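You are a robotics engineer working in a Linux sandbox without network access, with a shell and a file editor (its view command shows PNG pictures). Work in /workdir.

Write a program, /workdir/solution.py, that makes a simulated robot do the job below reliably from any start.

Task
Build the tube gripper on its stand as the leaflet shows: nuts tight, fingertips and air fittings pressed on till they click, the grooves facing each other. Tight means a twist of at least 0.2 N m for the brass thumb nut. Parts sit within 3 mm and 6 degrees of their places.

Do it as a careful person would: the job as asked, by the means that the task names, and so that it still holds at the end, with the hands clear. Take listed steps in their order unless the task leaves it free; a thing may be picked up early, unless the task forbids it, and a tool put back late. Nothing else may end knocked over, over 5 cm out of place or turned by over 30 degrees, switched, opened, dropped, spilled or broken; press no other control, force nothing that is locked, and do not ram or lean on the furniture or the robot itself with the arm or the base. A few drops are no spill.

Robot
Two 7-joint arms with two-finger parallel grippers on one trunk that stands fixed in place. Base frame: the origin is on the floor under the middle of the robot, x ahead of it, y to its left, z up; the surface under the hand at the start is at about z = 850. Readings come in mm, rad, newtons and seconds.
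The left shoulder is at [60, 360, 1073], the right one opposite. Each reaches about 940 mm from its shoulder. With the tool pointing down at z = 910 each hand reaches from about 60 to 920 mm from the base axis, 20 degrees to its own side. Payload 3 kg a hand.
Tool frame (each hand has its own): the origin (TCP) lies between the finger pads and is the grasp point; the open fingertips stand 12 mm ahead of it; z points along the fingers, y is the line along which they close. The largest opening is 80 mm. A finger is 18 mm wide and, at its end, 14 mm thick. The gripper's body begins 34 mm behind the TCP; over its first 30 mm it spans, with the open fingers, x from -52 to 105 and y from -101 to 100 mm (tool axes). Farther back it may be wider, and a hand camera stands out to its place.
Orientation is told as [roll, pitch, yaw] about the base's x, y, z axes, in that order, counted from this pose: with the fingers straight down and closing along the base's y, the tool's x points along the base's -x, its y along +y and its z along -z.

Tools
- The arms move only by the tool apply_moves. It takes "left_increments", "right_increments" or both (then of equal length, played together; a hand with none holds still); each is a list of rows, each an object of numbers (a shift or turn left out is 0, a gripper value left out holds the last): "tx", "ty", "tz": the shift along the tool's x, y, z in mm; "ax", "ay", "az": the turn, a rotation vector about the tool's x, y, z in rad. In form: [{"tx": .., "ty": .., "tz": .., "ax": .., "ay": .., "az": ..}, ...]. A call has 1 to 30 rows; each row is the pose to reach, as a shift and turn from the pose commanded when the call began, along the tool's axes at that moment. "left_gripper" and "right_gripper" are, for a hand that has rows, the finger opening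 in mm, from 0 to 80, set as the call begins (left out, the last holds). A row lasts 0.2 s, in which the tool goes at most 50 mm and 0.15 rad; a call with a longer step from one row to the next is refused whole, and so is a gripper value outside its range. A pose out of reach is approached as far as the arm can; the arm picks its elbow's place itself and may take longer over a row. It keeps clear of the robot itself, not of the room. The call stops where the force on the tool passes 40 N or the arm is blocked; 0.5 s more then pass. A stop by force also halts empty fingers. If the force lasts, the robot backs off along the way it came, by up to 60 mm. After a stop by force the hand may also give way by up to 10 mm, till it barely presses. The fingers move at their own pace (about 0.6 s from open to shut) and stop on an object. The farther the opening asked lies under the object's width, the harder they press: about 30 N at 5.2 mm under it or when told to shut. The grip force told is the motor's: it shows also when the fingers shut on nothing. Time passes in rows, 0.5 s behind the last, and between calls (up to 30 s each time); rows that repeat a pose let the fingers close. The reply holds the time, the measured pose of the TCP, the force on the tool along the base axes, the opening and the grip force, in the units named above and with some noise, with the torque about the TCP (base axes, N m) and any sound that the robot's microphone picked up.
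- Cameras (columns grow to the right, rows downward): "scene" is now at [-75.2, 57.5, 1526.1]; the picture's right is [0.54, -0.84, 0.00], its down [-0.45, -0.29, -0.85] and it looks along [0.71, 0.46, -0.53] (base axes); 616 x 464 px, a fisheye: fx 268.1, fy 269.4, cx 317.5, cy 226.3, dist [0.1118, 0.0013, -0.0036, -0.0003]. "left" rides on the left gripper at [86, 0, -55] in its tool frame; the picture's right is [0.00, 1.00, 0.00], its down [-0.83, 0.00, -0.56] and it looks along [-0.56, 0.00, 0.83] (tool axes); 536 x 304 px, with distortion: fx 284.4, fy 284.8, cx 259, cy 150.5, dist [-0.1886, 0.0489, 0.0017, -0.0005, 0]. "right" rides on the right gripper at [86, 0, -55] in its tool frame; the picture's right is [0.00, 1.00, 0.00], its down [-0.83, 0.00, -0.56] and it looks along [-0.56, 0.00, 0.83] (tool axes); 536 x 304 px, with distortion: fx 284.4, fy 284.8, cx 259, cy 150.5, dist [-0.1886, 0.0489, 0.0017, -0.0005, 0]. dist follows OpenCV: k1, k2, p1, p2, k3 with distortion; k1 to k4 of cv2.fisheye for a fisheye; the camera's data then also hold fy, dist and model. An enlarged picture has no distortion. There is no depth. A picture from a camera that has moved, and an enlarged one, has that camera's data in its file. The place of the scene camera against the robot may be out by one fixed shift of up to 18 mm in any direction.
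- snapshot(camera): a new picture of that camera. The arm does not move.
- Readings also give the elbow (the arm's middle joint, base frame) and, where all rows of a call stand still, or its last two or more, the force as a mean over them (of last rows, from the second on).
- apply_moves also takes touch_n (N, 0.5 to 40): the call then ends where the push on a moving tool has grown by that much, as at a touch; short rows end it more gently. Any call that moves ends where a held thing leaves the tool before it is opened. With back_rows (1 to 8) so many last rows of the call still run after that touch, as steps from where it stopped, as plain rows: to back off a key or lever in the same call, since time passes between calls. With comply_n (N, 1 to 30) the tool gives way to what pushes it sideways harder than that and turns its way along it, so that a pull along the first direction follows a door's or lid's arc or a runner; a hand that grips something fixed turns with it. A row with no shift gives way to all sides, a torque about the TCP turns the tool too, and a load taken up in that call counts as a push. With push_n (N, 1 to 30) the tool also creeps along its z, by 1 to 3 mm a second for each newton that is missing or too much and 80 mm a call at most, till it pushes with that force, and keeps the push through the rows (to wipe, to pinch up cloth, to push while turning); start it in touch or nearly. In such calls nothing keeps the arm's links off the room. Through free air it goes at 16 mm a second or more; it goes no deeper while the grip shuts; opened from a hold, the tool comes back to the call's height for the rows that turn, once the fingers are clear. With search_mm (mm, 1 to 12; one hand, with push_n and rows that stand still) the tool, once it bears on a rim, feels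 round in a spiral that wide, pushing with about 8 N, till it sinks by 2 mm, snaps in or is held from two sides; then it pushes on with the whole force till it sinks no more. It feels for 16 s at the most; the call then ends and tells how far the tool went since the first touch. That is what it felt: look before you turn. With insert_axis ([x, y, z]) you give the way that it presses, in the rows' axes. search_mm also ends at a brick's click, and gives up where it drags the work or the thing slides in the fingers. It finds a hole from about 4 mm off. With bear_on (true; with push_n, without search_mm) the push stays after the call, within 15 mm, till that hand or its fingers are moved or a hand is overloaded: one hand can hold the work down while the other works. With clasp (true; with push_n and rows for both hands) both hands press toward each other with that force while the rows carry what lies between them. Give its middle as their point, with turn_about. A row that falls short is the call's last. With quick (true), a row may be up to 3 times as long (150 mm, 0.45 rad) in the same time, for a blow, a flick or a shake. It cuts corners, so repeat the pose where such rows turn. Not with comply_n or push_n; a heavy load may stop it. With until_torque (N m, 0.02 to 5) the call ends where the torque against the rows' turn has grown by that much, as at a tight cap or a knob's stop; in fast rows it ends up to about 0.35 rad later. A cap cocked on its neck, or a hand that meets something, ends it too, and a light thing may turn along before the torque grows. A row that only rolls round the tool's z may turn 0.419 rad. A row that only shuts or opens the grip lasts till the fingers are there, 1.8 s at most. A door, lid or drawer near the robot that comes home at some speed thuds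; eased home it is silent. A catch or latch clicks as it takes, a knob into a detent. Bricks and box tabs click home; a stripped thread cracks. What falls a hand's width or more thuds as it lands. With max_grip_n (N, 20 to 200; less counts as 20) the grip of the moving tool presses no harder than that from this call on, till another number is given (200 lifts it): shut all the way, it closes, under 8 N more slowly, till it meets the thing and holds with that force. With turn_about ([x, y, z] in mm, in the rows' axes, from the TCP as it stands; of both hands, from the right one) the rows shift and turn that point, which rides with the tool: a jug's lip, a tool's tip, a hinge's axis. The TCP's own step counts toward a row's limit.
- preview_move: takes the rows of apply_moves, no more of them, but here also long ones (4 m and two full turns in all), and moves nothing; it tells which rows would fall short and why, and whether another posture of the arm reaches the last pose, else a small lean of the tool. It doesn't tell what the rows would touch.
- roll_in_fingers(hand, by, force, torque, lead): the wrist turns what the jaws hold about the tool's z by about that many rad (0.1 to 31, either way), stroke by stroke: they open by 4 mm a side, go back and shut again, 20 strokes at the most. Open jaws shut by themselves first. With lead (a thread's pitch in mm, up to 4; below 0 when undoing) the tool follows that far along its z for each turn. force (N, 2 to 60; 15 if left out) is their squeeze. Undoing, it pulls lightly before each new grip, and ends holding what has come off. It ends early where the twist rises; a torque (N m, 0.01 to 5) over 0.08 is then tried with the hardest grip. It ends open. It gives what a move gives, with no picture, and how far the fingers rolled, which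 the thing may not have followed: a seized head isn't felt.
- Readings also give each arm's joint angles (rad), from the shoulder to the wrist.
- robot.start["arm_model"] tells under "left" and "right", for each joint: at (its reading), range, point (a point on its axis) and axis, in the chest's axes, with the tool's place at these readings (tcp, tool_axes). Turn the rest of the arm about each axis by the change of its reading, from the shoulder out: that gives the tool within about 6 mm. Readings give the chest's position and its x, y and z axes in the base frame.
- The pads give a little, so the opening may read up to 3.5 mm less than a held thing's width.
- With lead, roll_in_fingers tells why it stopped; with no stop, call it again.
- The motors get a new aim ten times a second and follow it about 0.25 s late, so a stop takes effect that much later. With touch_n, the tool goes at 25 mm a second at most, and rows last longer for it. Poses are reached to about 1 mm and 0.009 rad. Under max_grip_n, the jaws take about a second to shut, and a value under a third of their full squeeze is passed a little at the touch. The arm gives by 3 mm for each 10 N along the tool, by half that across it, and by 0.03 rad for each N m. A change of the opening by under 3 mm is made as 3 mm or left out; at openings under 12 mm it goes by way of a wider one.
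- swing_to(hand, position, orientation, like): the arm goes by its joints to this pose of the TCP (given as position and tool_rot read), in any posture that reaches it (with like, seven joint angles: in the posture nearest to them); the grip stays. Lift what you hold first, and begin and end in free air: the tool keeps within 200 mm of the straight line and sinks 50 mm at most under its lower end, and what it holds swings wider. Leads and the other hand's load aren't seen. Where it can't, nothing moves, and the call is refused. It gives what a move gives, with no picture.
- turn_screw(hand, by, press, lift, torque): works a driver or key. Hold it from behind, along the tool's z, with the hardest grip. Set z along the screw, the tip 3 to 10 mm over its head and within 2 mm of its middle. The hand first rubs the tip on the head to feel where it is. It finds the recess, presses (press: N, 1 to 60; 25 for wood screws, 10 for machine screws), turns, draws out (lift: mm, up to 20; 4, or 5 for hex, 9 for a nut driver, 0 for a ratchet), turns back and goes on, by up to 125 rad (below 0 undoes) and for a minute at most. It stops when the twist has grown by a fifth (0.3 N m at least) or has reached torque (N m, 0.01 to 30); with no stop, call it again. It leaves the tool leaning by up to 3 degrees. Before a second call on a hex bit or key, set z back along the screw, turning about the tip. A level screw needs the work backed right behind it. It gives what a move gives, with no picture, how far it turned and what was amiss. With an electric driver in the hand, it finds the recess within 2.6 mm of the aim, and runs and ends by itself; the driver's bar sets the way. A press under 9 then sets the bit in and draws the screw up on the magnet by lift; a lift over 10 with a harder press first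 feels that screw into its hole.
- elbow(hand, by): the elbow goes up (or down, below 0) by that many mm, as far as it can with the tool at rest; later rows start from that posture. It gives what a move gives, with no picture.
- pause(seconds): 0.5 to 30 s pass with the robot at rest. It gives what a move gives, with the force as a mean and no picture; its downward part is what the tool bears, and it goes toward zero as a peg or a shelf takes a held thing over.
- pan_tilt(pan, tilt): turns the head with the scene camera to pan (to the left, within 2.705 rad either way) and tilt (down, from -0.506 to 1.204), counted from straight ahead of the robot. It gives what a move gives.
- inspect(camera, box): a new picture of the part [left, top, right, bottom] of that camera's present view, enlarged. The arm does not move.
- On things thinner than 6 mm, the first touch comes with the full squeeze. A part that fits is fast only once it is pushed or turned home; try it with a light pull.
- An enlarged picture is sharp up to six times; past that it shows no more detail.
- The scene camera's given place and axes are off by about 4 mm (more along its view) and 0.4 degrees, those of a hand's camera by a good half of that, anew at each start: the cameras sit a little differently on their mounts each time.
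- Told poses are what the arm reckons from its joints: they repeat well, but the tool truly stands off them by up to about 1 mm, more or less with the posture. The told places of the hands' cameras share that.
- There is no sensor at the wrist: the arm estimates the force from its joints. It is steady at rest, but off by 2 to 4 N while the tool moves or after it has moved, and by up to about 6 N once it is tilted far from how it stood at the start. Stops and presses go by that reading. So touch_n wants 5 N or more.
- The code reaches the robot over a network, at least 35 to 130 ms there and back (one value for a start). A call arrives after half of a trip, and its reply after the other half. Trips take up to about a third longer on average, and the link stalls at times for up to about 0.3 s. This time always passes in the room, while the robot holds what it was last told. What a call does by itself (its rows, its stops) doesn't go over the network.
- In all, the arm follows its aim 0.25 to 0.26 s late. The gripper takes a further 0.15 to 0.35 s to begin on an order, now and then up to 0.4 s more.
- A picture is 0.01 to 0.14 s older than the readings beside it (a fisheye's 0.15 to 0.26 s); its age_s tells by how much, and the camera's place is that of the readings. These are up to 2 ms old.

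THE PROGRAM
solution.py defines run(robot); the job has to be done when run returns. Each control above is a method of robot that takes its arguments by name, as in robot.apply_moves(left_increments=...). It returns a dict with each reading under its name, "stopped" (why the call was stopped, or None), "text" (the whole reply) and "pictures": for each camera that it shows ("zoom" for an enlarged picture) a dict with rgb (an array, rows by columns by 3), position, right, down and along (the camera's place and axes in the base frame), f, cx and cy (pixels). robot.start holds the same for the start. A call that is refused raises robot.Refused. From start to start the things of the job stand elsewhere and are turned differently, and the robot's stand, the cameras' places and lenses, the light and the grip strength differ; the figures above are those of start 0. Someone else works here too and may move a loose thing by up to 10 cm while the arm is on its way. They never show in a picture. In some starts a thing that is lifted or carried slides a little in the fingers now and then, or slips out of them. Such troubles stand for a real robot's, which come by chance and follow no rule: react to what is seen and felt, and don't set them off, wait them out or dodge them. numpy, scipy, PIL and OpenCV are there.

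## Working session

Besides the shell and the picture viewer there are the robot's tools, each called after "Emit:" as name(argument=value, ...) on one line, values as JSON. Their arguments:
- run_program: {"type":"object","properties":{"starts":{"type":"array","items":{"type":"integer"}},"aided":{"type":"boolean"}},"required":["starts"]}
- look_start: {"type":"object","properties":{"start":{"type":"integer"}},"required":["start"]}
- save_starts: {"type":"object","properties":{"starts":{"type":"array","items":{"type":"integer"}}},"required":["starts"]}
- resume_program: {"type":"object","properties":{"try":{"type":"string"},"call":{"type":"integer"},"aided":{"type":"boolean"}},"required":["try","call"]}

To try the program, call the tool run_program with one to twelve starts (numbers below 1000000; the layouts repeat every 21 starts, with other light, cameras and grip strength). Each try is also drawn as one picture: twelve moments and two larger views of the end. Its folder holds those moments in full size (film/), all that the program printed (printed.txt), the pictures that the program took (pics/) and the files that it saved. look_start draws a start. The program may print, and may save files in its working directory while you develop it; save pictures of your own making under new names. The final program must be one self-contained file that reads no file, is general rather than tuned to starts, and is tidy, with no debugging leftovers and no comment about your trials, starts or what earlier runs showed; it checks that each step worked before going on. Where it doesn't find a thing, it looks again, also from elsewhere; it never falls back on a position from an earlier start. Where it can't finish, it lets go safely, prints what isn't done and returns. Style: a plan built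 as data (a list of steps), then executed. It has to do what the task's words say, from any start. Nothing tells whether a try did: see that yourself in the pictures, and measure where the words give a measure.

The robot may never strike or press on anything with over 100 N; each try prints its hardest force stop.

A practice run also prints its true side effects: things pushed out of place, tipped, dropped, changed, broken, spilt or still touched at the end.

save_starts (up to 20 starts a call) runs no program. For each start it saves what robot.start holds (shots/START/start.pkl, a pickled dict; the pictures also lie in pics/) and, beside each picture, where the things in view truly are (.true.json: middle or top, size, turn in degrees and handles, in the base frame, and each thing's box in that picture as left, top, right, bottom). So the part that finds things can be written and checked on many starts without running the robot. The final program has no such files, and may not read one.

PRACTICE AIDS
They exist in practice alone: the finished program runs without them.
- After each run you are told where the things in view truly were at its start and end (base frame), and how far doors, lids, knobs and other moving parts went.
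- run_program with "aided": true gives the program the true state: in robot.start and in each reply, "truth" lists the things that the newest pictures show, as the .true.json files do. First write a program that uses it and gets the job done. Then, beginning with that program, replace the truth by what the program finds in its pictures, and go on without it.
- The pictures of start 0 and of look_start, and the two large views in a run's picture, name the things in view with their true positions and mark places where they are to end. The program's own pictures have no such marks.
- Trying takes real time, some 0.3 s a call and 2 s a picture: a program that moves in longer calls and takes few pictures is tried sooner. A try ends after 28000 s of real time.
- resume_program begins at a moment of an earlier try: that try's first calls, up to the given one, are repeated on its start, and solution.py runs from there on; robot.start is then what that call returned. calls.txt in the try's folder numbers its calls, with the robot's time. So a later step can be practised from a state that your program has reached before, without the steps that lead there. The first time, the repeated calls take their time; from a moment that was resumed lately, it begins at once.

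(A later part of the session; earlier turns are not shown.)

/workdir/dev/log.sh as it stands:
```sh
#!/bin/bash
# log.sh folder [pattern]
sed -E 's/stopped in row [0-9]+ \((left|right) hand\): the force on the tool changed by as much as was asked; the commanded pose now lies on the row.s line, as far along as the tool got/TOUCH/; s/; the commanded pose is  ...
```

Emit:
run_program(starts=[1,2,3,4,5,6,8,10])

```text
start 1: the program ran to its end; ended at 3305 s after 1940 calls; force stops 0; side effects: none; picture: runs/021_start1/film.png
truly, at the start (base frame, mm): service stand middle [664.0, 109.0, 873.0], turned -91.0 degrees; gripper body middle [738.0, 354.0, 891.0], turned -148.0 degrees; gripper finger middle [588.0, 243.0, 885.0], turned 40.0 degrees; jaw sensor middle [551.0, -133.0, 879.0], turned -109.0 degrees; gripper finger middle [493.0, 350.0, 859.0], turned 111.0 degrees; jaw sensor middle [538.0, 69.0, 879.0], turned -136.0 degrees; grooved fingertip middle [757.0, 89.0, 869.0], turned 102.0 degrees; brass thumb nut middle [640.0, -73.0, 866.0], turned -81.0 degrees; air fitting middle [595.0, -250.0, 857.0], turned 160.0 degrees; grooved fingertip middle [774.0, -1.0, 869.0], turned 106.0 degrees; brass thumb nut middle [836.0, -67.0, 858.0], turned 110.0 degrees; air fitting middle [566.0, -186.0, 865.0], turned 48.0 degrees; gripper kit board middle [656.0, 109.0, 860.0], turned -91.0 degrees
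truly, at the end (base frame, mm): service stand middle [664.0, 109.0, 873.0], turned -91.0 degrees; gripper body middle [660.0, 110.0, 908.0], turned -91.0 degrees; gripper finger middle [677.0, 148.0, 949.0], turned 90.0 degrees; jaw sensor middle [633.0, 56.0, 900.0], turned -135.0 degrees; gripper finger middle [675.0, 71.0, 949.0], turned -91.0 degrees; jaw sensor middle [635.0, 164.0, 900.0], turned -100.0 degrees; grooved fingertip middle [757.0, 89.0, 869.0], turned 102.0 degrees; brass thumb nut middle [675.0, 51.0, 939.0], turned -95.0 degrees; air fitting middle [448.0, 219.0, 857.0], turned 1.0 degrees; grooved fingertip middle [771.0, 1.0, 869.0], turned 106.0 degrees; brass thumb nut middle [677.0, 167.0, 939.0], turned 75.0 degrees; air fitting middle [448.0, -121.0, 857.0], turned 1.0 degrees; blank tube middle [571.0, 576.0, 905.0], turned -90.0 degrees; sample tube middle [571.0, 628.0, 905.0], turned -90.0 degrees; glass test tube middle [597.0, 627.0, 905.0], turned -90.0 degrees; cream tube rack middle [585.0, 640.0, 881.0], turned -90.0 degrees
truly, parts that move: left glassware cupboard door turns from 0 (shut) to 108 (open) degrees: 0 at the start, 0 to 0 on the way, 0 at the end
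FAILED right fingertip found no clear way for the arm
FAILED left fingertip found no clear way for the arm
FAILED right air fitting could not fit the air fitting
FAILED left air fitting could not fit the air fitting
The gripper is built.

start 2: the program ran to its end; ended at 1973 s after 1277 calls; force stops 0; side effects: none; picture: runs/021_start2/film.png
truly, at the start (base frame, mm): service stand middle [676.0, 143.0, 873.0], turned -93.0 degrees; gripper body middle [747.0, 385.0, 891.0], turned 73.0 degrees; gripper finger middle [607.0, 344.0, 885.0], turned 59.0 degrees; jaw sensor middle [547.0, 27.0, 879.0], turned -43.0 degrees; gripper finger middle [593.0, 281.0, 885.0], turned -31.0 degrees; jaw sensor middle [621.0, -252.0, 871.0], turned 56.0 degrees; grooved fingertip middle [684.0, -13.0, 869.0], turned 35.0 degrees; brass thumb nut middle [769.0, -47.0, 866.0], turned 77.0 degrees; air fitting middle [558.0, 109.0, 865.0], turned 161.0 degrees; grooved fingertip middle [641.0, -105.0, 869.0], turned 54.0 degrees; brass thumb nut middle [787.0, 146.0, 866.0], turned 4.0 degrees; air fitting middle [577.0, -174.0, 857.0], turned -107.0 degrees; blank tube middle [571.0, 576.0, 905.0], turned -90.0 degrees; gripper kit board middle [668.0, 143.0, 860.0], turned -93.0 degrees; sample tube middle [571.0, 628.0, 905.0], turned -90.0 degrees; glass test tube middle [597.0, 627.0, 905.0], turned -90.0 degrees
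truly, at the end (base frame, mm): service stand middle [677.0, 143.0, 873.0], turned -93.0 degrees; gripper body middle [673.0, 143.0, 908.0], turned -93.0 degrees; gripper finger middle [687.0, 103.0, 949.0], turned -92.0 degrees; jaw sensor middle [650.0, 198.0, 900.0], turned 0.0 degrees; gripper finger middle [691.0, 180.0, 949.0], turned 88.0 degrees; grooved fingertip middle [688.0, 128.0, 975.0], turned -92.0 degrees; brass thumb nut middle [686.0, 84.0, 939.0], turned 50.0 degrees; air fitting middle [646.0, 126.0, 899.0], turned -153.0 degrees; grooved fingertip middle [690.0, 155.0, 975.0], turned 87.0 degrees; brass thumb nut middle [692.0, 200.0, 939.0], turned 108.0 degrees; air fitting middle [577.0, -174.0, 857.0], turned -107.0 degrees; blank tube middle [571.0, 576.0, 905.0], turned -90.0 degrees; sample tube middle [571.0, 628.0, 905.0], turned -90.0 degrees; glass test tube middle [597.0, 627.0, 905.0], turned -90.0 degrees; cream tube rack middle [585.0, 640.0, 881.0], turned -90.0 degrees
FAILED right air fitting found no air fitting that a hand could take
FAILED left air fitting found no air fitting that a hand could take
The gripper is built.

start 3: the program ran to its end; ended at 3170 s after 1847 calls; force stops 0; side effects: none; picture: runs/021_start3/film.png
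truly, at the start (base frame, mm): service stand middle [683.0, 139.0, 873.0], turned -90.0 degrees; gripper body middle [719.0, 440.0, 891.0], turned 68.0 degrees; gripper finger middle [552.0, 356.0, 885.0], turned 88.0 degrees; jaw sensor middle [528.0, 87.0, 871.0], turned -98.0 degrees; gripper finger middle [564.0, 137.0, 885.0], turned -98.0 degrees; jaw sensor middle [518.0, 44.0, 871.0], turned -133.0 degrees; grooved fingertip middle [706.0, -125.0, 869.0], turned 99.0 degrees; brass thumb nut middle [797.0, 264.0, 866.0], turned -126.0 degrees; air fitting middle [715.0, -187.0, 857.0], turned -32.0 degrees; grooved fingertip middle [799.0, -53.0, 869.0], turned 74.0 degrees; brass thumb nut middle [662.0, -114.0, 866.0], turned 5.0 degrees; air fitting middle [624.0, -198.0, 857.0], turned 23.0 degrees; gripper kit board middle [675.0, 139.0, 860.0], turned -90.0 degrees; blank tube middle [571.0, 626.0, 905.0], turned -90.0 degrees
truly, at the end (base frame, mm): service stand middle [684.0, 139.0, 873.0], turned -90.0 degrees; gripper body middle [680.0, 139.0, 908.0], turned -90.0 degrees; gripper finger middle [697.0, 178.0, 949.0], turned 90.0 degrees; jaw sensor middle [654.0, 84.0, 900.0], turned 26.0 degrees; gripper finger middle [696.0, 100.0, 949.0], turned -90.0 degrees; jaw sensor middle [654.0, 192.0, 900.0], turned -93.0 degrees; grooved fingertip middle [696.0, 125.0, 975.0], turned -90.0 degrees; brass thumb nut middle [696.0, 81.0, 939.0], turned -170.0 degrees; air fitting middle [716.0, -187.0, 857.0], turned -32.0 degrees; grooved fingertip middle [697.0, 152.0, 975.0], turned 90.0 degrees; brass thumb nut middle [696.0, 197.0, 939.0], turned -28.0 degrees; air fitting middle [405.0, 63.0, 857.0], turned 41.0 degrees; blank tube middle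 [571.0, 626.0, 905.0], turned -90.0 degrees; sample tube middle [571.0, 678.0, 905.0], turned -90.0 degrees; glass test tube middle [597.0, 677.0, 905.0], turned -90.0 degrees; cream tube rack middle [585.0, 690.0, 881.0], turned -90.0 degrees
FAILED right air fitting could not fit the air fitting
FAILED left air fitting found no air fitting that a hand could take
The gripper is built.

start 4: the program ran to its end; ended at 3512 s after 2121 calls; force stops 0; side effects: none; picture: runs/021_start4/film.png
truly, at the start (base frame, mm): service stand middle [604.0, 52.0, 873.0], turned -91.0 degrees; gripper body middle [648.0, 242.0, 891.0], turned 69.0 degrees; gripper finger middle [528.0, 440.0, 877.0], turned 4.0 degrees; jaw sensor middle [517.0, 87.0, 879.0], turned -5.0 degrees; gripper finger middle [476.0, -67.0, 885.0], turned -78.0 degrees; jaw sensor middle [488.0, -163.0, 879.0], turned -118.0 degrees; grooved fingertip middle [638.0, -228.0, 869.0], turned 60.0 degrees; brass thumb nut middle [686.0, -215.0, 866.0], turned 178.0 degrees; air fitting middle [499.0, 43.0, 865.0], turned 72.0 degrees; grooved fingertip middle [642.0, -109.0, 869.0], turned 82.0 degrees; brass thumb nut middle [769.0, -215.0, 858.0], turned -44.0 degrees; air fitting middle [523.0, -329.0, 857.0], turned 92.0 degrees; gripper kit board middle [596.0, 52.0, 860.0], turned -91.0 degrees; gripper leaflet middle [887.0, 111.0, 983.0], turned -87.0 degrees; blank tube middle [521.0, 526.0, 905.0], turned -90.0 degrees; lab beaker middle [680.0, 540.0, 897.0], turned -70.0 degrees
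truly, at the end (base frame, mm): service stand middle [604.0, 53.0, 873.0], turned -91.0 degrees; gripper body middle [600.0, 53.0, 908.0], turned -90.0 degrees; gripper finger middle [616.0, 14.0, 949.0], turned -90.0 degrees; jaw sensor middle [489.0, 146.0, 865.0], turned 151.0 degrees; gripper finger middle [616.0, 92.0, 949.0], turned 91.0 degrees; jaw sensor middle [574.0, -1.0, 900.0], turned 112.0 degrees; grooved fingertip middle [616.0, 39.0, 975.0], turned -90.0 degrees; brass thumb nut middle [616.0, -5.0, 939.0], turned 180.0 degrees; air fitting middle [361.0, -70.0, 857.0], turned -2.0 degrees; grooved fingertip middle [617.0, 67.0, 975.0], turned 89.0 degrees; brass thumb nut middle [616.0, 111.0, 939.0], turned -10.0 degrees; air fitting middle [392.0, 17.0, 857.0], turned 6.0 degrees; blank tube middle [521.0, 526.0, 905.0], turned -90.0 degrees; sample tube middle [521.0, 578.0, 905.0], turned -90.0 degrees; cream tube rack middle [535.0, 590.0, 881.0], turned -90.0 degrees; lab beaker middle [680.0, 540.0, 897.0], turned -70.0 degrees
FAILED right air fitting could not fit the air fitting
FAILED left air fitting could not fit the air fitting
FAILED left jaw sensor found no jaw sensor that a hand could take
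The gripper is built.

start 5: the program ran to its end; ended at 1700 s after 1158 calls; force stops 0; side effects: none; picture: runs/021_start5/film.png
truly, at the start (base frame, mm): service stand middle [618.0, 60.0, 873.0], turned -90.0 degrees; gripper body middle [654.0, 308.0, 891.0], turned -61.0 degrees; gripper finger middle [513.0, 264.0, 885.0], turned 91.0 degrees; jaw sensor middle [500.0, -132.0, 879.0], turned -114.0 degrees; gripper finger middle [521.0, 162.0, 885.0], turned 117.0 degrees; jaw sensor middle [720.0, -232.0, 879.0], turned 144.0 degrees; grooved fingertip middle [727.0, 95.0, 869.0], turned -79.0 degrees; brass thumb nut middle [731.0, -13.0, 866.0], turned -135.0 degrees; air fitting middle [474.0, 32.0, 859.0], turned -162.0 degrees; grooved fingertip middle [668.0, -229.0, 869.0], turned -166.0 degrees; brass thumb nut middle [668.0, -133.0, 866.0], turned -153.0 degrees; air fitting middle [588.0, 180.0, 865.0], turned 36.0 degrees; gripper kit board middle [610.0, 60.0, 860.0], turned -90.0 degrees; gripper leaflet middle [892.0, 125.0, 983.0], turned -95.0 degrees
truly, at the end (base frame, mm): service stand middle [618.0, 60.0, 873.0], turned -90.0 degrees; gripper body middle [614.0, 60.0, 908.0], turned -91.0 degrees; gripper finger middle [629.0, 21.0, 949.0], turned -91.0 degrees; jaw sensor middle [587.0, 7.0, 900.0], turned -60.0 degrees; gripper finger middle [630.0, 99.0, 949.0], turned 90.0 degrees; jaw sensor middle [589.0, 115.0, 900.0], turned 138.0 degrees; grooved fingertip middle [630.0, 46.0, 975.0], turned -91.0 degrees; brass thumb nut middle [631.0, 118.0, 939.0], turned -145.0 degrees; air fitting middle [588.0, 43.0, 898.0], turned -166.0 degrees; grooved fingertip middle [630.0, 74.0, 975.0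], turned 89.0 degrees; brass thumb nut middle [629.0, 2.0, 939.0], turned 147.0 degrees; air fitting middle [582.0, 174.0, 865.0], turned -137.0 degrees; cream tube rack middle [535.0, 590.0, 881.0], turned -90.0 degrees; lab beaker middle [680.0, 540.0, 897.0], turned -70.0 degrees
FAILED left air fitting found no air fitting that a hand could take
The gripper is built.

start 6: the program ran to its end; ended at 1740 s after 1224 calls; force stops 0; side effects: none; picture: runs/021_start6/film.png
truly, at the start (base frame, mm): service stand middle [668.0, -40.0, 873.0], turned -90.0 degrees; gripper body middle [729.0, 152.0, 891.0], turned -70.0 degrees; gripper finger middle [513.0, 227.0, 877.0], turned 77.0 degrees; jaw sensor middle [553.0, -1.0, 879.0], turned 167.0 degrees; gripper finger middle [600.0, 332.0, 877.0], turned 33.0 degrees; jaw sensor middle [593.0, -348.0, 879.0], turned 40.0 degrees; grooved fingertip middle [816.0, -73.0, 861.0], turned 108.0 degrees; brass thumb nut middle [831.0, -290.0, 858.0], turned 116.0 degrees; air fitting middle [510.0, 139.0, 857.0], turned 6.0 degrees; grooved fingertip middle [771.0, 13.0, 869.0], turned 99.0 degrees; brass thumb nut middle [679.0, -281.0, 866.0], turned 83.0 degrees; air fitting middle [565.0, -154.0, 865.0], turned 92.0 degrees; blank tube middle [571.0, 426.0, 905.0], turned -90.0 degrees; gripper kit board middle [660.0, -40.0, 860.0], turned -90.0 degrees; sample tube middle [571.0, 478.0, 905.0], turned -90.0 degrees; glass test tube middle [597.0, 477.0, 905.0], turned -90.0 degrees
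truly, at the end (base frame, mm): service stand middle [669.0, -40.0, 873.0], turned -90.0 degrees; gripper body middle [666.0, -40.0, 908.0], turned -90.0 degrees; gripper finger middle [681.0, -1.0, 949.0], turned 91.0 degrees; jaw sensor middle [579.0, 1.0, 865.0], turned 101.0 degrees; gripper finger middle [682.0, -78.0, 949.0], turned -90.0 degrees; jaw sensor middle [595.0, -373.0, 857.0], turned 2.0 degrees; grooved fingertip middle [682.0, -26.0, 975.0], turned 90.0 degrees; brass thumb nut middle [681.0, 18.0, 939.0], turned 124.0 degrees; air fitting middle [639.0, -58.0, 899.0], turned -169.0 degrees; grooved fingertip middle [682.0, -53.0, 975.0], turned -90.0 degrees; brass thumb nut middle [682.0, -98.0, 939.0], turned 76.0 degrees; air fitting middle [639.0, -22.0, 899.0], turned -152.0 degrees; sample tube middle [571.0, 478.0, 905.0], turned -90.0 degrees; blank tube middle [571.0, 426.0, 905.0], turned -90.0 degrees; glass test tube middle [597.0, 477.0, 905.0], turned -90.0 degrees; cream tube rack middle [585.0, 490.0, 881.0], turned -90.0 degrees
FAILED left air fitting found no air fitting that a hand could take
FAILED right jaw sensor found no jaw sensor that a hand could take
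FAILED left jaw sensor found no jaw sensor that a hand could take
The gripper is built.

start 8: the program ran to its end; ended at 3480 s after 2014 calls; force stops 0; side effects: none; picture: runs/021_start8/film.png
truly, at the start (base frame, mm): service stand middle [618.0, 210.0, 873.0], turned -90.0 degrees; gripper body middle [699.0, 487.0, 891.0], turned -96.0 degrees; gripper finger middle [501.0, 463.0, 885.0], turned 123.0 degrees; jaw sensor middle [575.0, 31.0, 879.0], turned -137.0 degrees; gripper finger middle [486.0, 328.0, 885.0], turned -93.0 degrees; jaw sensor middle [486.0, -29.0, 879.0], turned 17.0 degrees; grooved fingertip middle [770.0, 67.0, 861.0], turned 115.0 degrees; brass thumb nut middle [635.0, 373.0, 866.0], turned 129.0 degrees; air fitting middle [552.0, -140.0, 857.0], turned 22.0 degrees; grooved fingertip middle [754.0, -79.0, 859.0], turned 91.0 degrees; brass thumb nut middle [765.0, 252.0, 858.0], turned 16.0 degrees; air fitting middle [603.0, -96.0, 865.0], turned -17.0 degrees; gripper kit board middle [610.0, 210.0, 860.0], turned -90.0 degrees; gripper leaflet middle [902.0, 296.0, 983.0], turned -90.0 degrees
truly, at the end (base frame, mm): service stand middle [619.0, 209.0, 873.0], turned -90.0 degrees; gripper body middle [615.0, 210.0, 908.0], turned -90.0 degrees; gripper finger middle [631.0, 170.0, 949.0], turned -91.0 degrees; jaw sensor middle [589.0, 264.0, 900.0], turned -132.0 degrees; gripper finger middle [630.0, 248.0, 949.0], turned 91.0 degrees; jaw sensor middle [589.0, 156.0, 900.0], turned 168.0 degrees; grooved fingertip middle [631.0, 223.0, 975.0], turned 90.0 degrees; brass thumb nut middle [631.0, 152.0, 939.0], turned 44.0 degrees; air fitting middle [403.0, -21.0, 857.0], turned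 43.0 degrees; grooved fingertip middle [631.0, 196.0, 975.0], turned -90.0 degrees; brass thumb nut middle [631.0, 268.0, 939.0], turned -56.0 degrees; air fitting middle [609.0, -90.0, 865.0], turned 67.0 degrees; sample tube middle [521.0, 728.0, 905.0], turned -90.0 degrees; cream tube rack middle [535.0, 740.0, 881.0], turned -90.0 degrees
FAILED right air fitting could not fit the air fitting
FAILED left air fitting could not fit the air fitting
The gripper is built.

start 10: the program ran to its end; ended at 389 s after 291 calls; force stops 0; side effects: none; picture: runs/021_start10/film.png
truly, at the start (base frame, mm): service stand middle [618.0, 210.0, 873.0], turned -90.0 degrees; gripper body middle [694.0, 405.0, 891.0], turned -170.0 degrees; gripper finger middle [490.0, 511.0, 885.0], turned 120.0 degrees; jaw sensor middle [509.0, 266.0, 879.0], turned -46.0 degrees; gripper finger middle [508.0, 210.0, 885.0], turned -160.0 degrees; jaw sensor middle [470.0, -11.0, 871.0], turned -21.0 degrees; grooved fingertip middle [782.0, -77.0, 861.0], turned -26.0 degrees; brass thumb nut middle [635.0, -14.0, 866.0], turned 47.0 degrees; air fitting middle [549.0, -85.0, 865.0], turned -160.0 degrees; grooved fingertip middle [603.0, 40.0, 869.0], turned -44.0 degrees; brass thumb nut middle [704.0, -43.0, 866.0], turned -19.0 degrees; air fitting middle [605.0, -92.0, 865.0], turned 50.0 degrees; gripper kit board middle [610.0, 210.0, 860.0], turned -90.0 degrees; blank tube middle [521.0, 676.0, 905.0], turned -90.0 degrees; glass test tube middle [547.0, 727.0, 905.0], turned -90.0 degrees; lab beaker middle [680.0, 690.0, 897.0], turned -70.0 degrees
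truly, at the end (base frame, mm): service stand middle [618.0, 210.0, 873.0], turned -90.0 degrees; gripper body middle [694.0, 405.0, 891.0], turned -170.0 degrees; gripper finger middle [490.0, 511.0, 885.0], turned 120.0 degrees; jaw sensor middle [509.0, 266.0, 879.0], turned -46.0 degrees; gripper finger middle [508.0, 210.0, 885.0], turned -160.0 degrees; jaw sensor middle [470.0, -11.0, 871.0], turned -21.0 degrees; grooved fingertip middle [782.0, -77.0, 861.0], turned -26.0 degrees; brass thumb nut middle [635.0, -14.0, 866.0], turned 47.0 degrees; air fitting middle [549.0, -85.0, 865.0], turned -160.0 degrees; grooved fingertip middle [603.0, 40.0, 869.0], turned -44.0 degrees; brass thumb nut middle [704.0, -43.0, 866.0], turned -19.0 degrees; air fitting middle [605.0, -92.0, 865.0], turned 50.0 degrees; blank tube middle [521.0, 676.0, 905.0], turned -90.0 degrees; sample tube middle [521.0, 728.0, 905.0], turned -90.0 degrees; glass test tube middle [547.0, 727.0, 905.0], turned -90.0 degrees; cream tube rack middle [535.0, 740.0, 881.0], turned -90.0 degrees
Stopped: found no gripper body that a hand could take
Not done: body on the stand, right finger, left finger, right thumb nut, left thumb nut, right fingertip, left fingertip, right air fitting, left air fitting, right jaw sensor, left jaw sensor
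```

```bash
cd /workdir; dev/log.sh 021_start10 | head -40; dev/log.sh 021_start6 | sed -n '/===== right air/,$p' | head -150
```

```text
 2 2s swung left [-0.2 -0.58 -0.08 2.3 -0.04 1.42 -0.25]
 4 6s swung right [-0.2 -0.58 -0.07 2.3 -0.04 1.42 -0.26]
 7 7s calibrate 0.66
 10 8s calibrate 0.82
 12 10s board [602.4 223.3] 255.24 621.24
 74 73s survey [607.66 209.16 858. ] -0.05 0.68 105540
 77 84s swung right [-0.21 -0.58 -0.07 2.3 -0.04 1.42 -0.26]
 86 96s examine left 0.68 score 175 at [618.6 208.9 871.4] up [-0. -0.01 1. ] low 856.9
 86 96s ===== body on the stand
 86 96s likely gripper body [(0.67, [694.0, 405.0]), (0.28, [696.0, 411.0]), (0.21, [528.0, 229.0]), (0.17, [837.0, 120.0])]
 96 113s examine left gripper body 0.52 score 145 at [695.1 404.1 887.5] up [-0. -0.02 1. ] low 853.7 UNSURE
 102 123s likely gripper body [(0.21, [700.0, 410.0]), (0.17, [688.0, 412.0]), (0.05, [789.0, 411.0]), (0.03, [774.0, 310.0])]
 165 193s survey [607.6 208.99 857.99] -0.1 0.66 112732
 165 193s likely gripper body [(0.38, [700.0, 372.0]), (0.22, [527.0, 208.0]), (0.15, [927.0, 174.0]), (0.13, [574.0, -320.0])]
 169 211s swung right [-0.21 -0.58 -0.07 2.3 -0.04 1.42 -0.26]
 178 223s examine left gripper body 0.48 score 99 at [695. 405.4 887.2] up [0. -0.07 1. ] low 851.7 UNSURE
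 178 223s likely gripper body [(0.24, [690.0, 412.0]), (0.23, [694.0, 408.0]), (0.05, [788.0, 412.0]), (0.01, [774.0, 314.0])]
 212 268s swung left [-0.19 -0.58 -0.08 2.3 -0.04 1.42 -0.26]
 243 296s survey [607.8 209.24 857.99] -0.02 0.71 111020
 243 296s likely gripper body [(0.44, [695.0, 405.0]), (0.19, [696.0, 410.0]), (0.24, [522.0, 207.0]), (0.16, [584.0, -326.0])]
 253 316s examine left gripper body 0.52 score 146 at [695.1 404.1 887.7] up [0. -0.01 1. ] low 854.1 UNSURE
 253 316s likely gripper body [(0.21, [695.0, 406.0]), (0.09, [684.0, 411.0]), (0.07, [749.0, 448.0]), (0.01, [776.0, 309.0])]
 262 330s examine left gripper body 0.19 score -195 col 0.20 at [958.4 674.6 887.7] up [-0.18 0.04 0.98] low 841.2 UNSURE
 262 330s likely gripper body [(0.06, [830.0, 684.0]), (0.23, [522.0, 207.0]), (0.21, [695.0, 406.0]), (0.17, [852.0, 101.0])]
 272 349s examine left gripper body 0.33 score -46 at [524.7 199.8 873.4] up [0. -0.17 -0.99] low 837.4 UNSURE
 272 349s likely gripper body [(0.54, [698.0, 406.0]), (0.19, [524.0, 224.0]), (0.18, [688.0, 408.0]), (0.16, [584.0, -326.0])]
 281 364s examine left gripper body 0.32 score -52 at [524.3 198. 882.7] up [-0.03 -0.21 -0.98] low 844.6 UNSURE
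 281 364s likely gripper body [(0.53, [698.0, 406.0]), (0.2, [523.0, 200.0]), (0.18, [688.0, 408.0]), (0.18, [532.0, -5.0])]
 290 382s examine left gripper body 0.54 score 165 at [695.4 404.1 887.4] up [-0. -0.02 1. ] low 853.6 UNSURE
Stopped: found no gripper body that a hand could take
Not done: body on the stand, right finger, left finger, right thumb nut, left thumb nut, right fingertip, left fingertip, right air fitting, left air fitting, right jaw s
 626 960s ===== right air fitting
 626 960s likely air fitting [(0.73, [510.0, 141.0]), (0.67, [567.0, -156.0])]
 636 975s examine left air fitting 0.66 score 30 col 0.81 at [510.4 139.5 858.1] up [1. -0. -0.02] low 850.9
 636 975s move left rest width 14 tcp in part [-9. 0. 18.8] pick [6. 6.] put [5. -135.] to [465. 10. 857.] up [-1. -0. 0.] cpu 78 mem 187
 639 983s pregrasp air fitting 0.79 score 46 col 0.84 at [510.5 139.5 857.2] up [-1. 0. -0.02] low 850.0 d [0.09 0.05 -0. ] [0. -0. 0.3] deg
 642 987s descent None [0.26 -0.06 -0.17] gap 12.3 14
 646 995s in hand air fitting 0.39 score -1 col 0.52 at [454.6 0. 871.5] up [-0.99 -0. -0.13] low 863.4 d [0.29 -0.08 -0.18] [5.1 -5.2 -0. ] deg UNSURE
 659 1013s examine left air fitting 0.72 score 37 col 0.64 at [454.2 1.6 857.8] up [1. -0. -0.04] low 850.4
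 659 1013s move left final width 14 tcp in part [-9.2 0. 24. ] pick [48. -135.] put [-45. -15.] to [640. -57. 884.] up [0. 0. 1.] cpu 82 mem 187
 662 1019s pregrasp air fitting 0.86 score 52 col 0.72 at [453.9 1.5 857.4] up [-1. 0. -0.04] low 850.0 d [-0.27 -0.1 -0. ] [-0.1 0.1 -0. ] deg
 667 1026s descent None [0.22 0.59 0.81] gap 12.5 14
 672 1038s work 0.56 score 168 at [671.4 -38.1 922.4] up [0. -0. 1.] low 858.9 d [1.87 0.6 0.14] [-0.1 0.1 -0.3] deg
 674 1040s in hand air fitting 0.82 score 39 col 0.52 at [641.6 -56.3 923. ] up [0.01 -0.01 1. ] low 909.0 d [-0.37 -0.47 -0.06] [-0.4 -0.9 0. ] deg
 674 1040s room -1.46
 678 1044s lower TOUCH [-0.37 -0.67 9.84] [1.8, -1.1, 2.0]
 679 1051s search [0.53 -1.77 2.54] | stopped in row 3 (left hand): it sank and bears again, or is held from two sides
 680 1053s push 2.0 0.1 [-0.6, -0.1, 7.7] None
 681 1054s push 4.0 0.3 [1.0, 0.5, 11.8] None
 682 1055s push 6.0 0.4 [-1.0, 1.4, 15.6] None
 683 1056s push 8.0 0.5 [0.3, 1.7, 19.6] None
 684 1058s push 10.0 0.5 [0.1, 2.1, 23.7] None
 685 1059s push 12.0 0.5 [-0.2, 2.5, 27.5] None
 686 1060s push 14.0 0.7 [-0.6, 2.7, 31.1] None
 690 1064s work 0.58 score 274 at [671. -38.9 922.6] up [0. -0. 1.] low 858.9 d [-0.42 -0.81 0.12] [-0. 0.1 0.5] deg
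 690 1064s seat air fitting 0.77 score 33 col 0.79 at [641.5 -57.1 899.5] up [-0.01 -0. 1. ] low 885.4 d [-0. -0.02 1.45] [0.7 0.2 -0. ] deg
 690 1064s ===== left air fitting
 690 1064s likely air fitting [(0.67, [567.0, -156.0])]
 695 1077s swung left [-0.19 -0.58 -0.08 2.3 -0.05 1.42 -0.26]
 704 1090s examine right air fitting 0.70 score 34 col 0.83 at [569.1 -154.2 866.5] up [0.99 -0.15 -0.01] low 859.4
 704 1090s move left rest width 14 tcp in part [9.3 0. 21.2] pick [4. -87.] put [5. 45.] to [465. 10. 857.] up [1. 0. 0.] cpu 87 mem 187
 708 1102s swung right [-0.2 -0.58 -0.07 2.3 -0.04 1.42 -0.26]
 712 1112s pregrasp air fitting 0.86 score 51 col 0.90 at [569.9 -153.5 865.1] up [1. -0. -0.01] low 858.0 d [0.81 0.72 0. ] [0.1 0. 0. ] deg
 715 1116s descent None [-0.36 0.46 0.13] gap 12.5 14
 719 1124s in hand air fitting 0.78 score 34 col 0.68 at [454.4 1. 871.4] up [1. -0. 0.] low 864.4 d [-0.13 0.23 -0.38] [-0.2 0.2 -0. ] deg
 732 1142s examine left air fitting 0.67 score 29 col 0.62 at [454.6 -1.7 857.5] up [1. 0.02 -0.01] low 850.4
 732 1142s move left final width 14 tcp in part [-8.8 0. 24.8] pick [51. -136.] put [-40. 0.] to [641. -21. 884.] up [-0. -0. 1.] cpu 91 mem 187
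 735 1149s pregrasp air fitting 0.86 score 52 col 0.72 at [454.9 -1.3 857.1] up [-1. -0. -0.02] low 850.0 d [0.4 0.36 0. ] [0.1 -0.1 0.2] deg
 740 1155s descent None [-0.2 0.56 0.03] gap 12.5 14
 744 1163s work 0.65 score 352 at [670.9 -38.9 922.7] up [0. -0. 1.] low 858.8 d [-0.07 -0.01 0.1 ] [-0.1 0. -0.3] deg
 746 1165s in hand air fitting 0.83 score 46 col 0.52 at [641.3 -20.4 917.7] up [-0.02 0. 1. ] low 903.6 d [0.01 0.55 -0.29] [0.1 1.2 0. ] deg
 746 1165s room -0.33
 750 1171s lower TOUCH [0.38 0.01 1.37] [1.7, -2.4, 4.1]
 751 1172s push 2.0 0.1 [1.7, -2.0, 7.6] None
 752 1173s push 4.0 0.2 [1.0, -1.4, 11.1] None
 753 1174s push 6.0 0.2 [0.4, -0.7, 14.9] None
 754 1176s push 8.0 0.3 [-0.2, 0.0, 18.4] None
 755 1177s push 10.0 0.5 [-0.6, 0.4, 21.8] None
 756 1178s push 12.0 1.2 [0.9, 0.7, 23.4] None
 757 1179s push 14.0 1.3 [-0.5, 1.7, 28.8] None
 761 1183s work 0.67 score 500 at [671. -38.9 922.7] up [0. -0. 1.] low 858.9 d [0.07 0.09 0.05] [0. 0. 0.2] deg
 761 1183s seat air fitting 0.58 score 17 col 0.42 at [641.4 -21. 900.5] up [-0.01 -0. 1. ] low 886.5 d [-0. -0.07 2.4 ] [0.7 -0.1 -0. ] deg UNSURE
 761 1183s ASTRAY (array([642.12, -20.96, 898.63]),)
 765 1194s swung left [-0.19 -0.58 -0.08 2.3 -0.04 1.42 -0.25]
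 775 1209s examine right air fitting 0.50 score 7 col 0.51 at [642.9 -12.3 888.7] up [0.26 0.1 0.96] low 874.4 UNSURE
 781 1216s likely air fitting [(0.1, [637.0, -20.0]), (0.01, [648.0, -65.0])]
 844 1284s survey [660.67 -38.74 858. ] 0.17 0.64 109817
 844 1284s likely air fitting [(0.22, [640.0, -21.0]), (0.0, [632.0, -48.0])]
 878 1328s swung left [-0.19 -0.58 -0.08 2.3 -0.04 1.42 -0.25]
 908 1355s survey [660.42 -38.64 858. ] 0.11 0.64 104993
 908 1355s likely air fitting [(0.01, [645.0, -22.0]), (0.0, [646.0, -59.0])]
 908 1355s FAILED left air fitting found no air fitting that a hand could take
 909 1361s ===== right jaw sensor
 909 1361s likely jaw sensor [(0.58, [595.0, -350.0]), (0.18, [664.0, -77.0]), (0.01, [664.0, 10.0]), (0.01, [907.0, 86.0])]
 918 1373s examine right jaw sensor 0.74 score 34 col 0.86 at [594.8 -348.7 881.5] up [-0.01 -0.02 1. ] low 859.9
 918 1373s move right final width 13.7 tcp in part [0.2 0. 41.8] pick [24. -20.] put [25. 165.] to [641. -93. 878.] up [0. 0. 1.] cpu 130 mem 215
 922 1384s pregrasp jaw sensor 0.82 score 39 col 0.86 at [594.8 -348.7 879.6] up [0.02 -0. 1. ] low 858.0 d [0.05 0. -0. ] [-0.2 -0.1 -0.2] deg
 927 1390s descent None [0.52 -0.71 -0.03] gap 12.5 13.7
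 932 1400s work 0.66 score 252 at [669.1 -40.3 922.7] up [0. -0. 1.] low 858.9 d [-1.88 -1.45 -0. ] [0.1 0. 0.3] deg
 934 1402s in hand jaw sensor 0.85 score 47 col 0.93 at [639.8 -95.1 931.9] up [-0.06 0.02 1. ] low 910.1 d [0.17 -0.61 -1.47] [-2.2 -3.2 -0.1] deg
 934 1402s room -27.53
 934 1402s PUT BACK
 939 1413s in hand jaw sensor 0.89 score 50 at [593.8 -349.8 894. ] up [0.03 -0.01 1. ] low 872.4 d [-0.04 -0.69 -0.84] [-0.2 0. -0. ] deg
 951 1427s examine right jaw sensor 0.55 score 18 col 0.89 at [595.5 -368.5 858.1] up [1. -0. 0.03] low 851.2 UNSURE
 957 1436s likely jaw sensor [(0.17, [651.0, -122.0]), (0.16, [663.0, 2.0]), (0.01, [666.0, -91.0]), (0.01, [661.0, 9.0])]
1019 1501s survey [660.7 -38.2 858. ] 0.14 0.62 102278
1019 1501s likely jaw sensor [(0.16, [664.0, 10.0]), (0.02, [902.0, 82.0]), (0.01, [904.0, -144.0]), (0.01, [701.0, -95.0])]
1081 1567s survey [660.63 -38.61 858. ] 0.21 0.63 100545
1081 1567s likely jaw sensor [(0.01, [860.0, -58.0]), (0.01, [678.0, -97.0]), (0.01, [907.0, 78.0]), (0.0, [879.0, -147.0])]
1081 1567s FAILED right jaw sensor found no jaw sensor that a hand could take
1084 1576s swung right [-0.19 -0.58 -0.08 2.3 -0.04 1.42 -0.25]
1084 1576s ===== left jaw sensor
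1084 1576s likely jaw sensor [(0.01, [860.0, -58.0]), (0.01, [678.0, -97.0]), (0.01, [907.0, 78.0]), (0.0, [879.0, -147.0])]
1117 1617s swung left [-0.2 -0.58 -0.07 2.3 -0.04 1.42 -0.25]
1147 1644s survey [660.24 -38.55 857.99] 0.18 0.64 103644
1147 1644s likely jaw sensor [(0.2, [664.0, -77.0]), (0.2, [665.0, -77.0]), (0.16, [661.0, 3.0]), (0.01, [869.0, -143.0])]
1209 1708s survey [660.64 -38.35 857.99] 0.15 0.69 102328
1209 1708s likely jaw sensor [(0.18, [663.0, 10.0]), (0.17, [663.0, 10.0]), (0.02, [904.0, 81.0]), (0.01, [904.0, -145.0])]
1220 1728s examine left jaw sensor 0.52 score 6 col 0.07 at [661.5 13.7 901. ] up [0.99 -0.15 0.01] low 894.2 UNSURE
1220 1728s likely jaw sensor [(0.01, [658.0, 15.0]), (0.01, [665.0, 12.0]), (0.0, [685.0, -131.0]), (0.01, [904.0, -145.0])]
1220 1728s FAILED left jaw sensor found no jaw sensor that a hand could take
1224 1740s swung left [-0.2 -0.58 -0.08 2.3 -0.04 1.42 -0.26]
FAILED left air fitting found no air fitting that a hand could take
FAILED right jaw sensor found no jaw sensor that a hand could take
FAILED left jaw sensor found no jaw sensor that a hand could take
The gripper is built.
```

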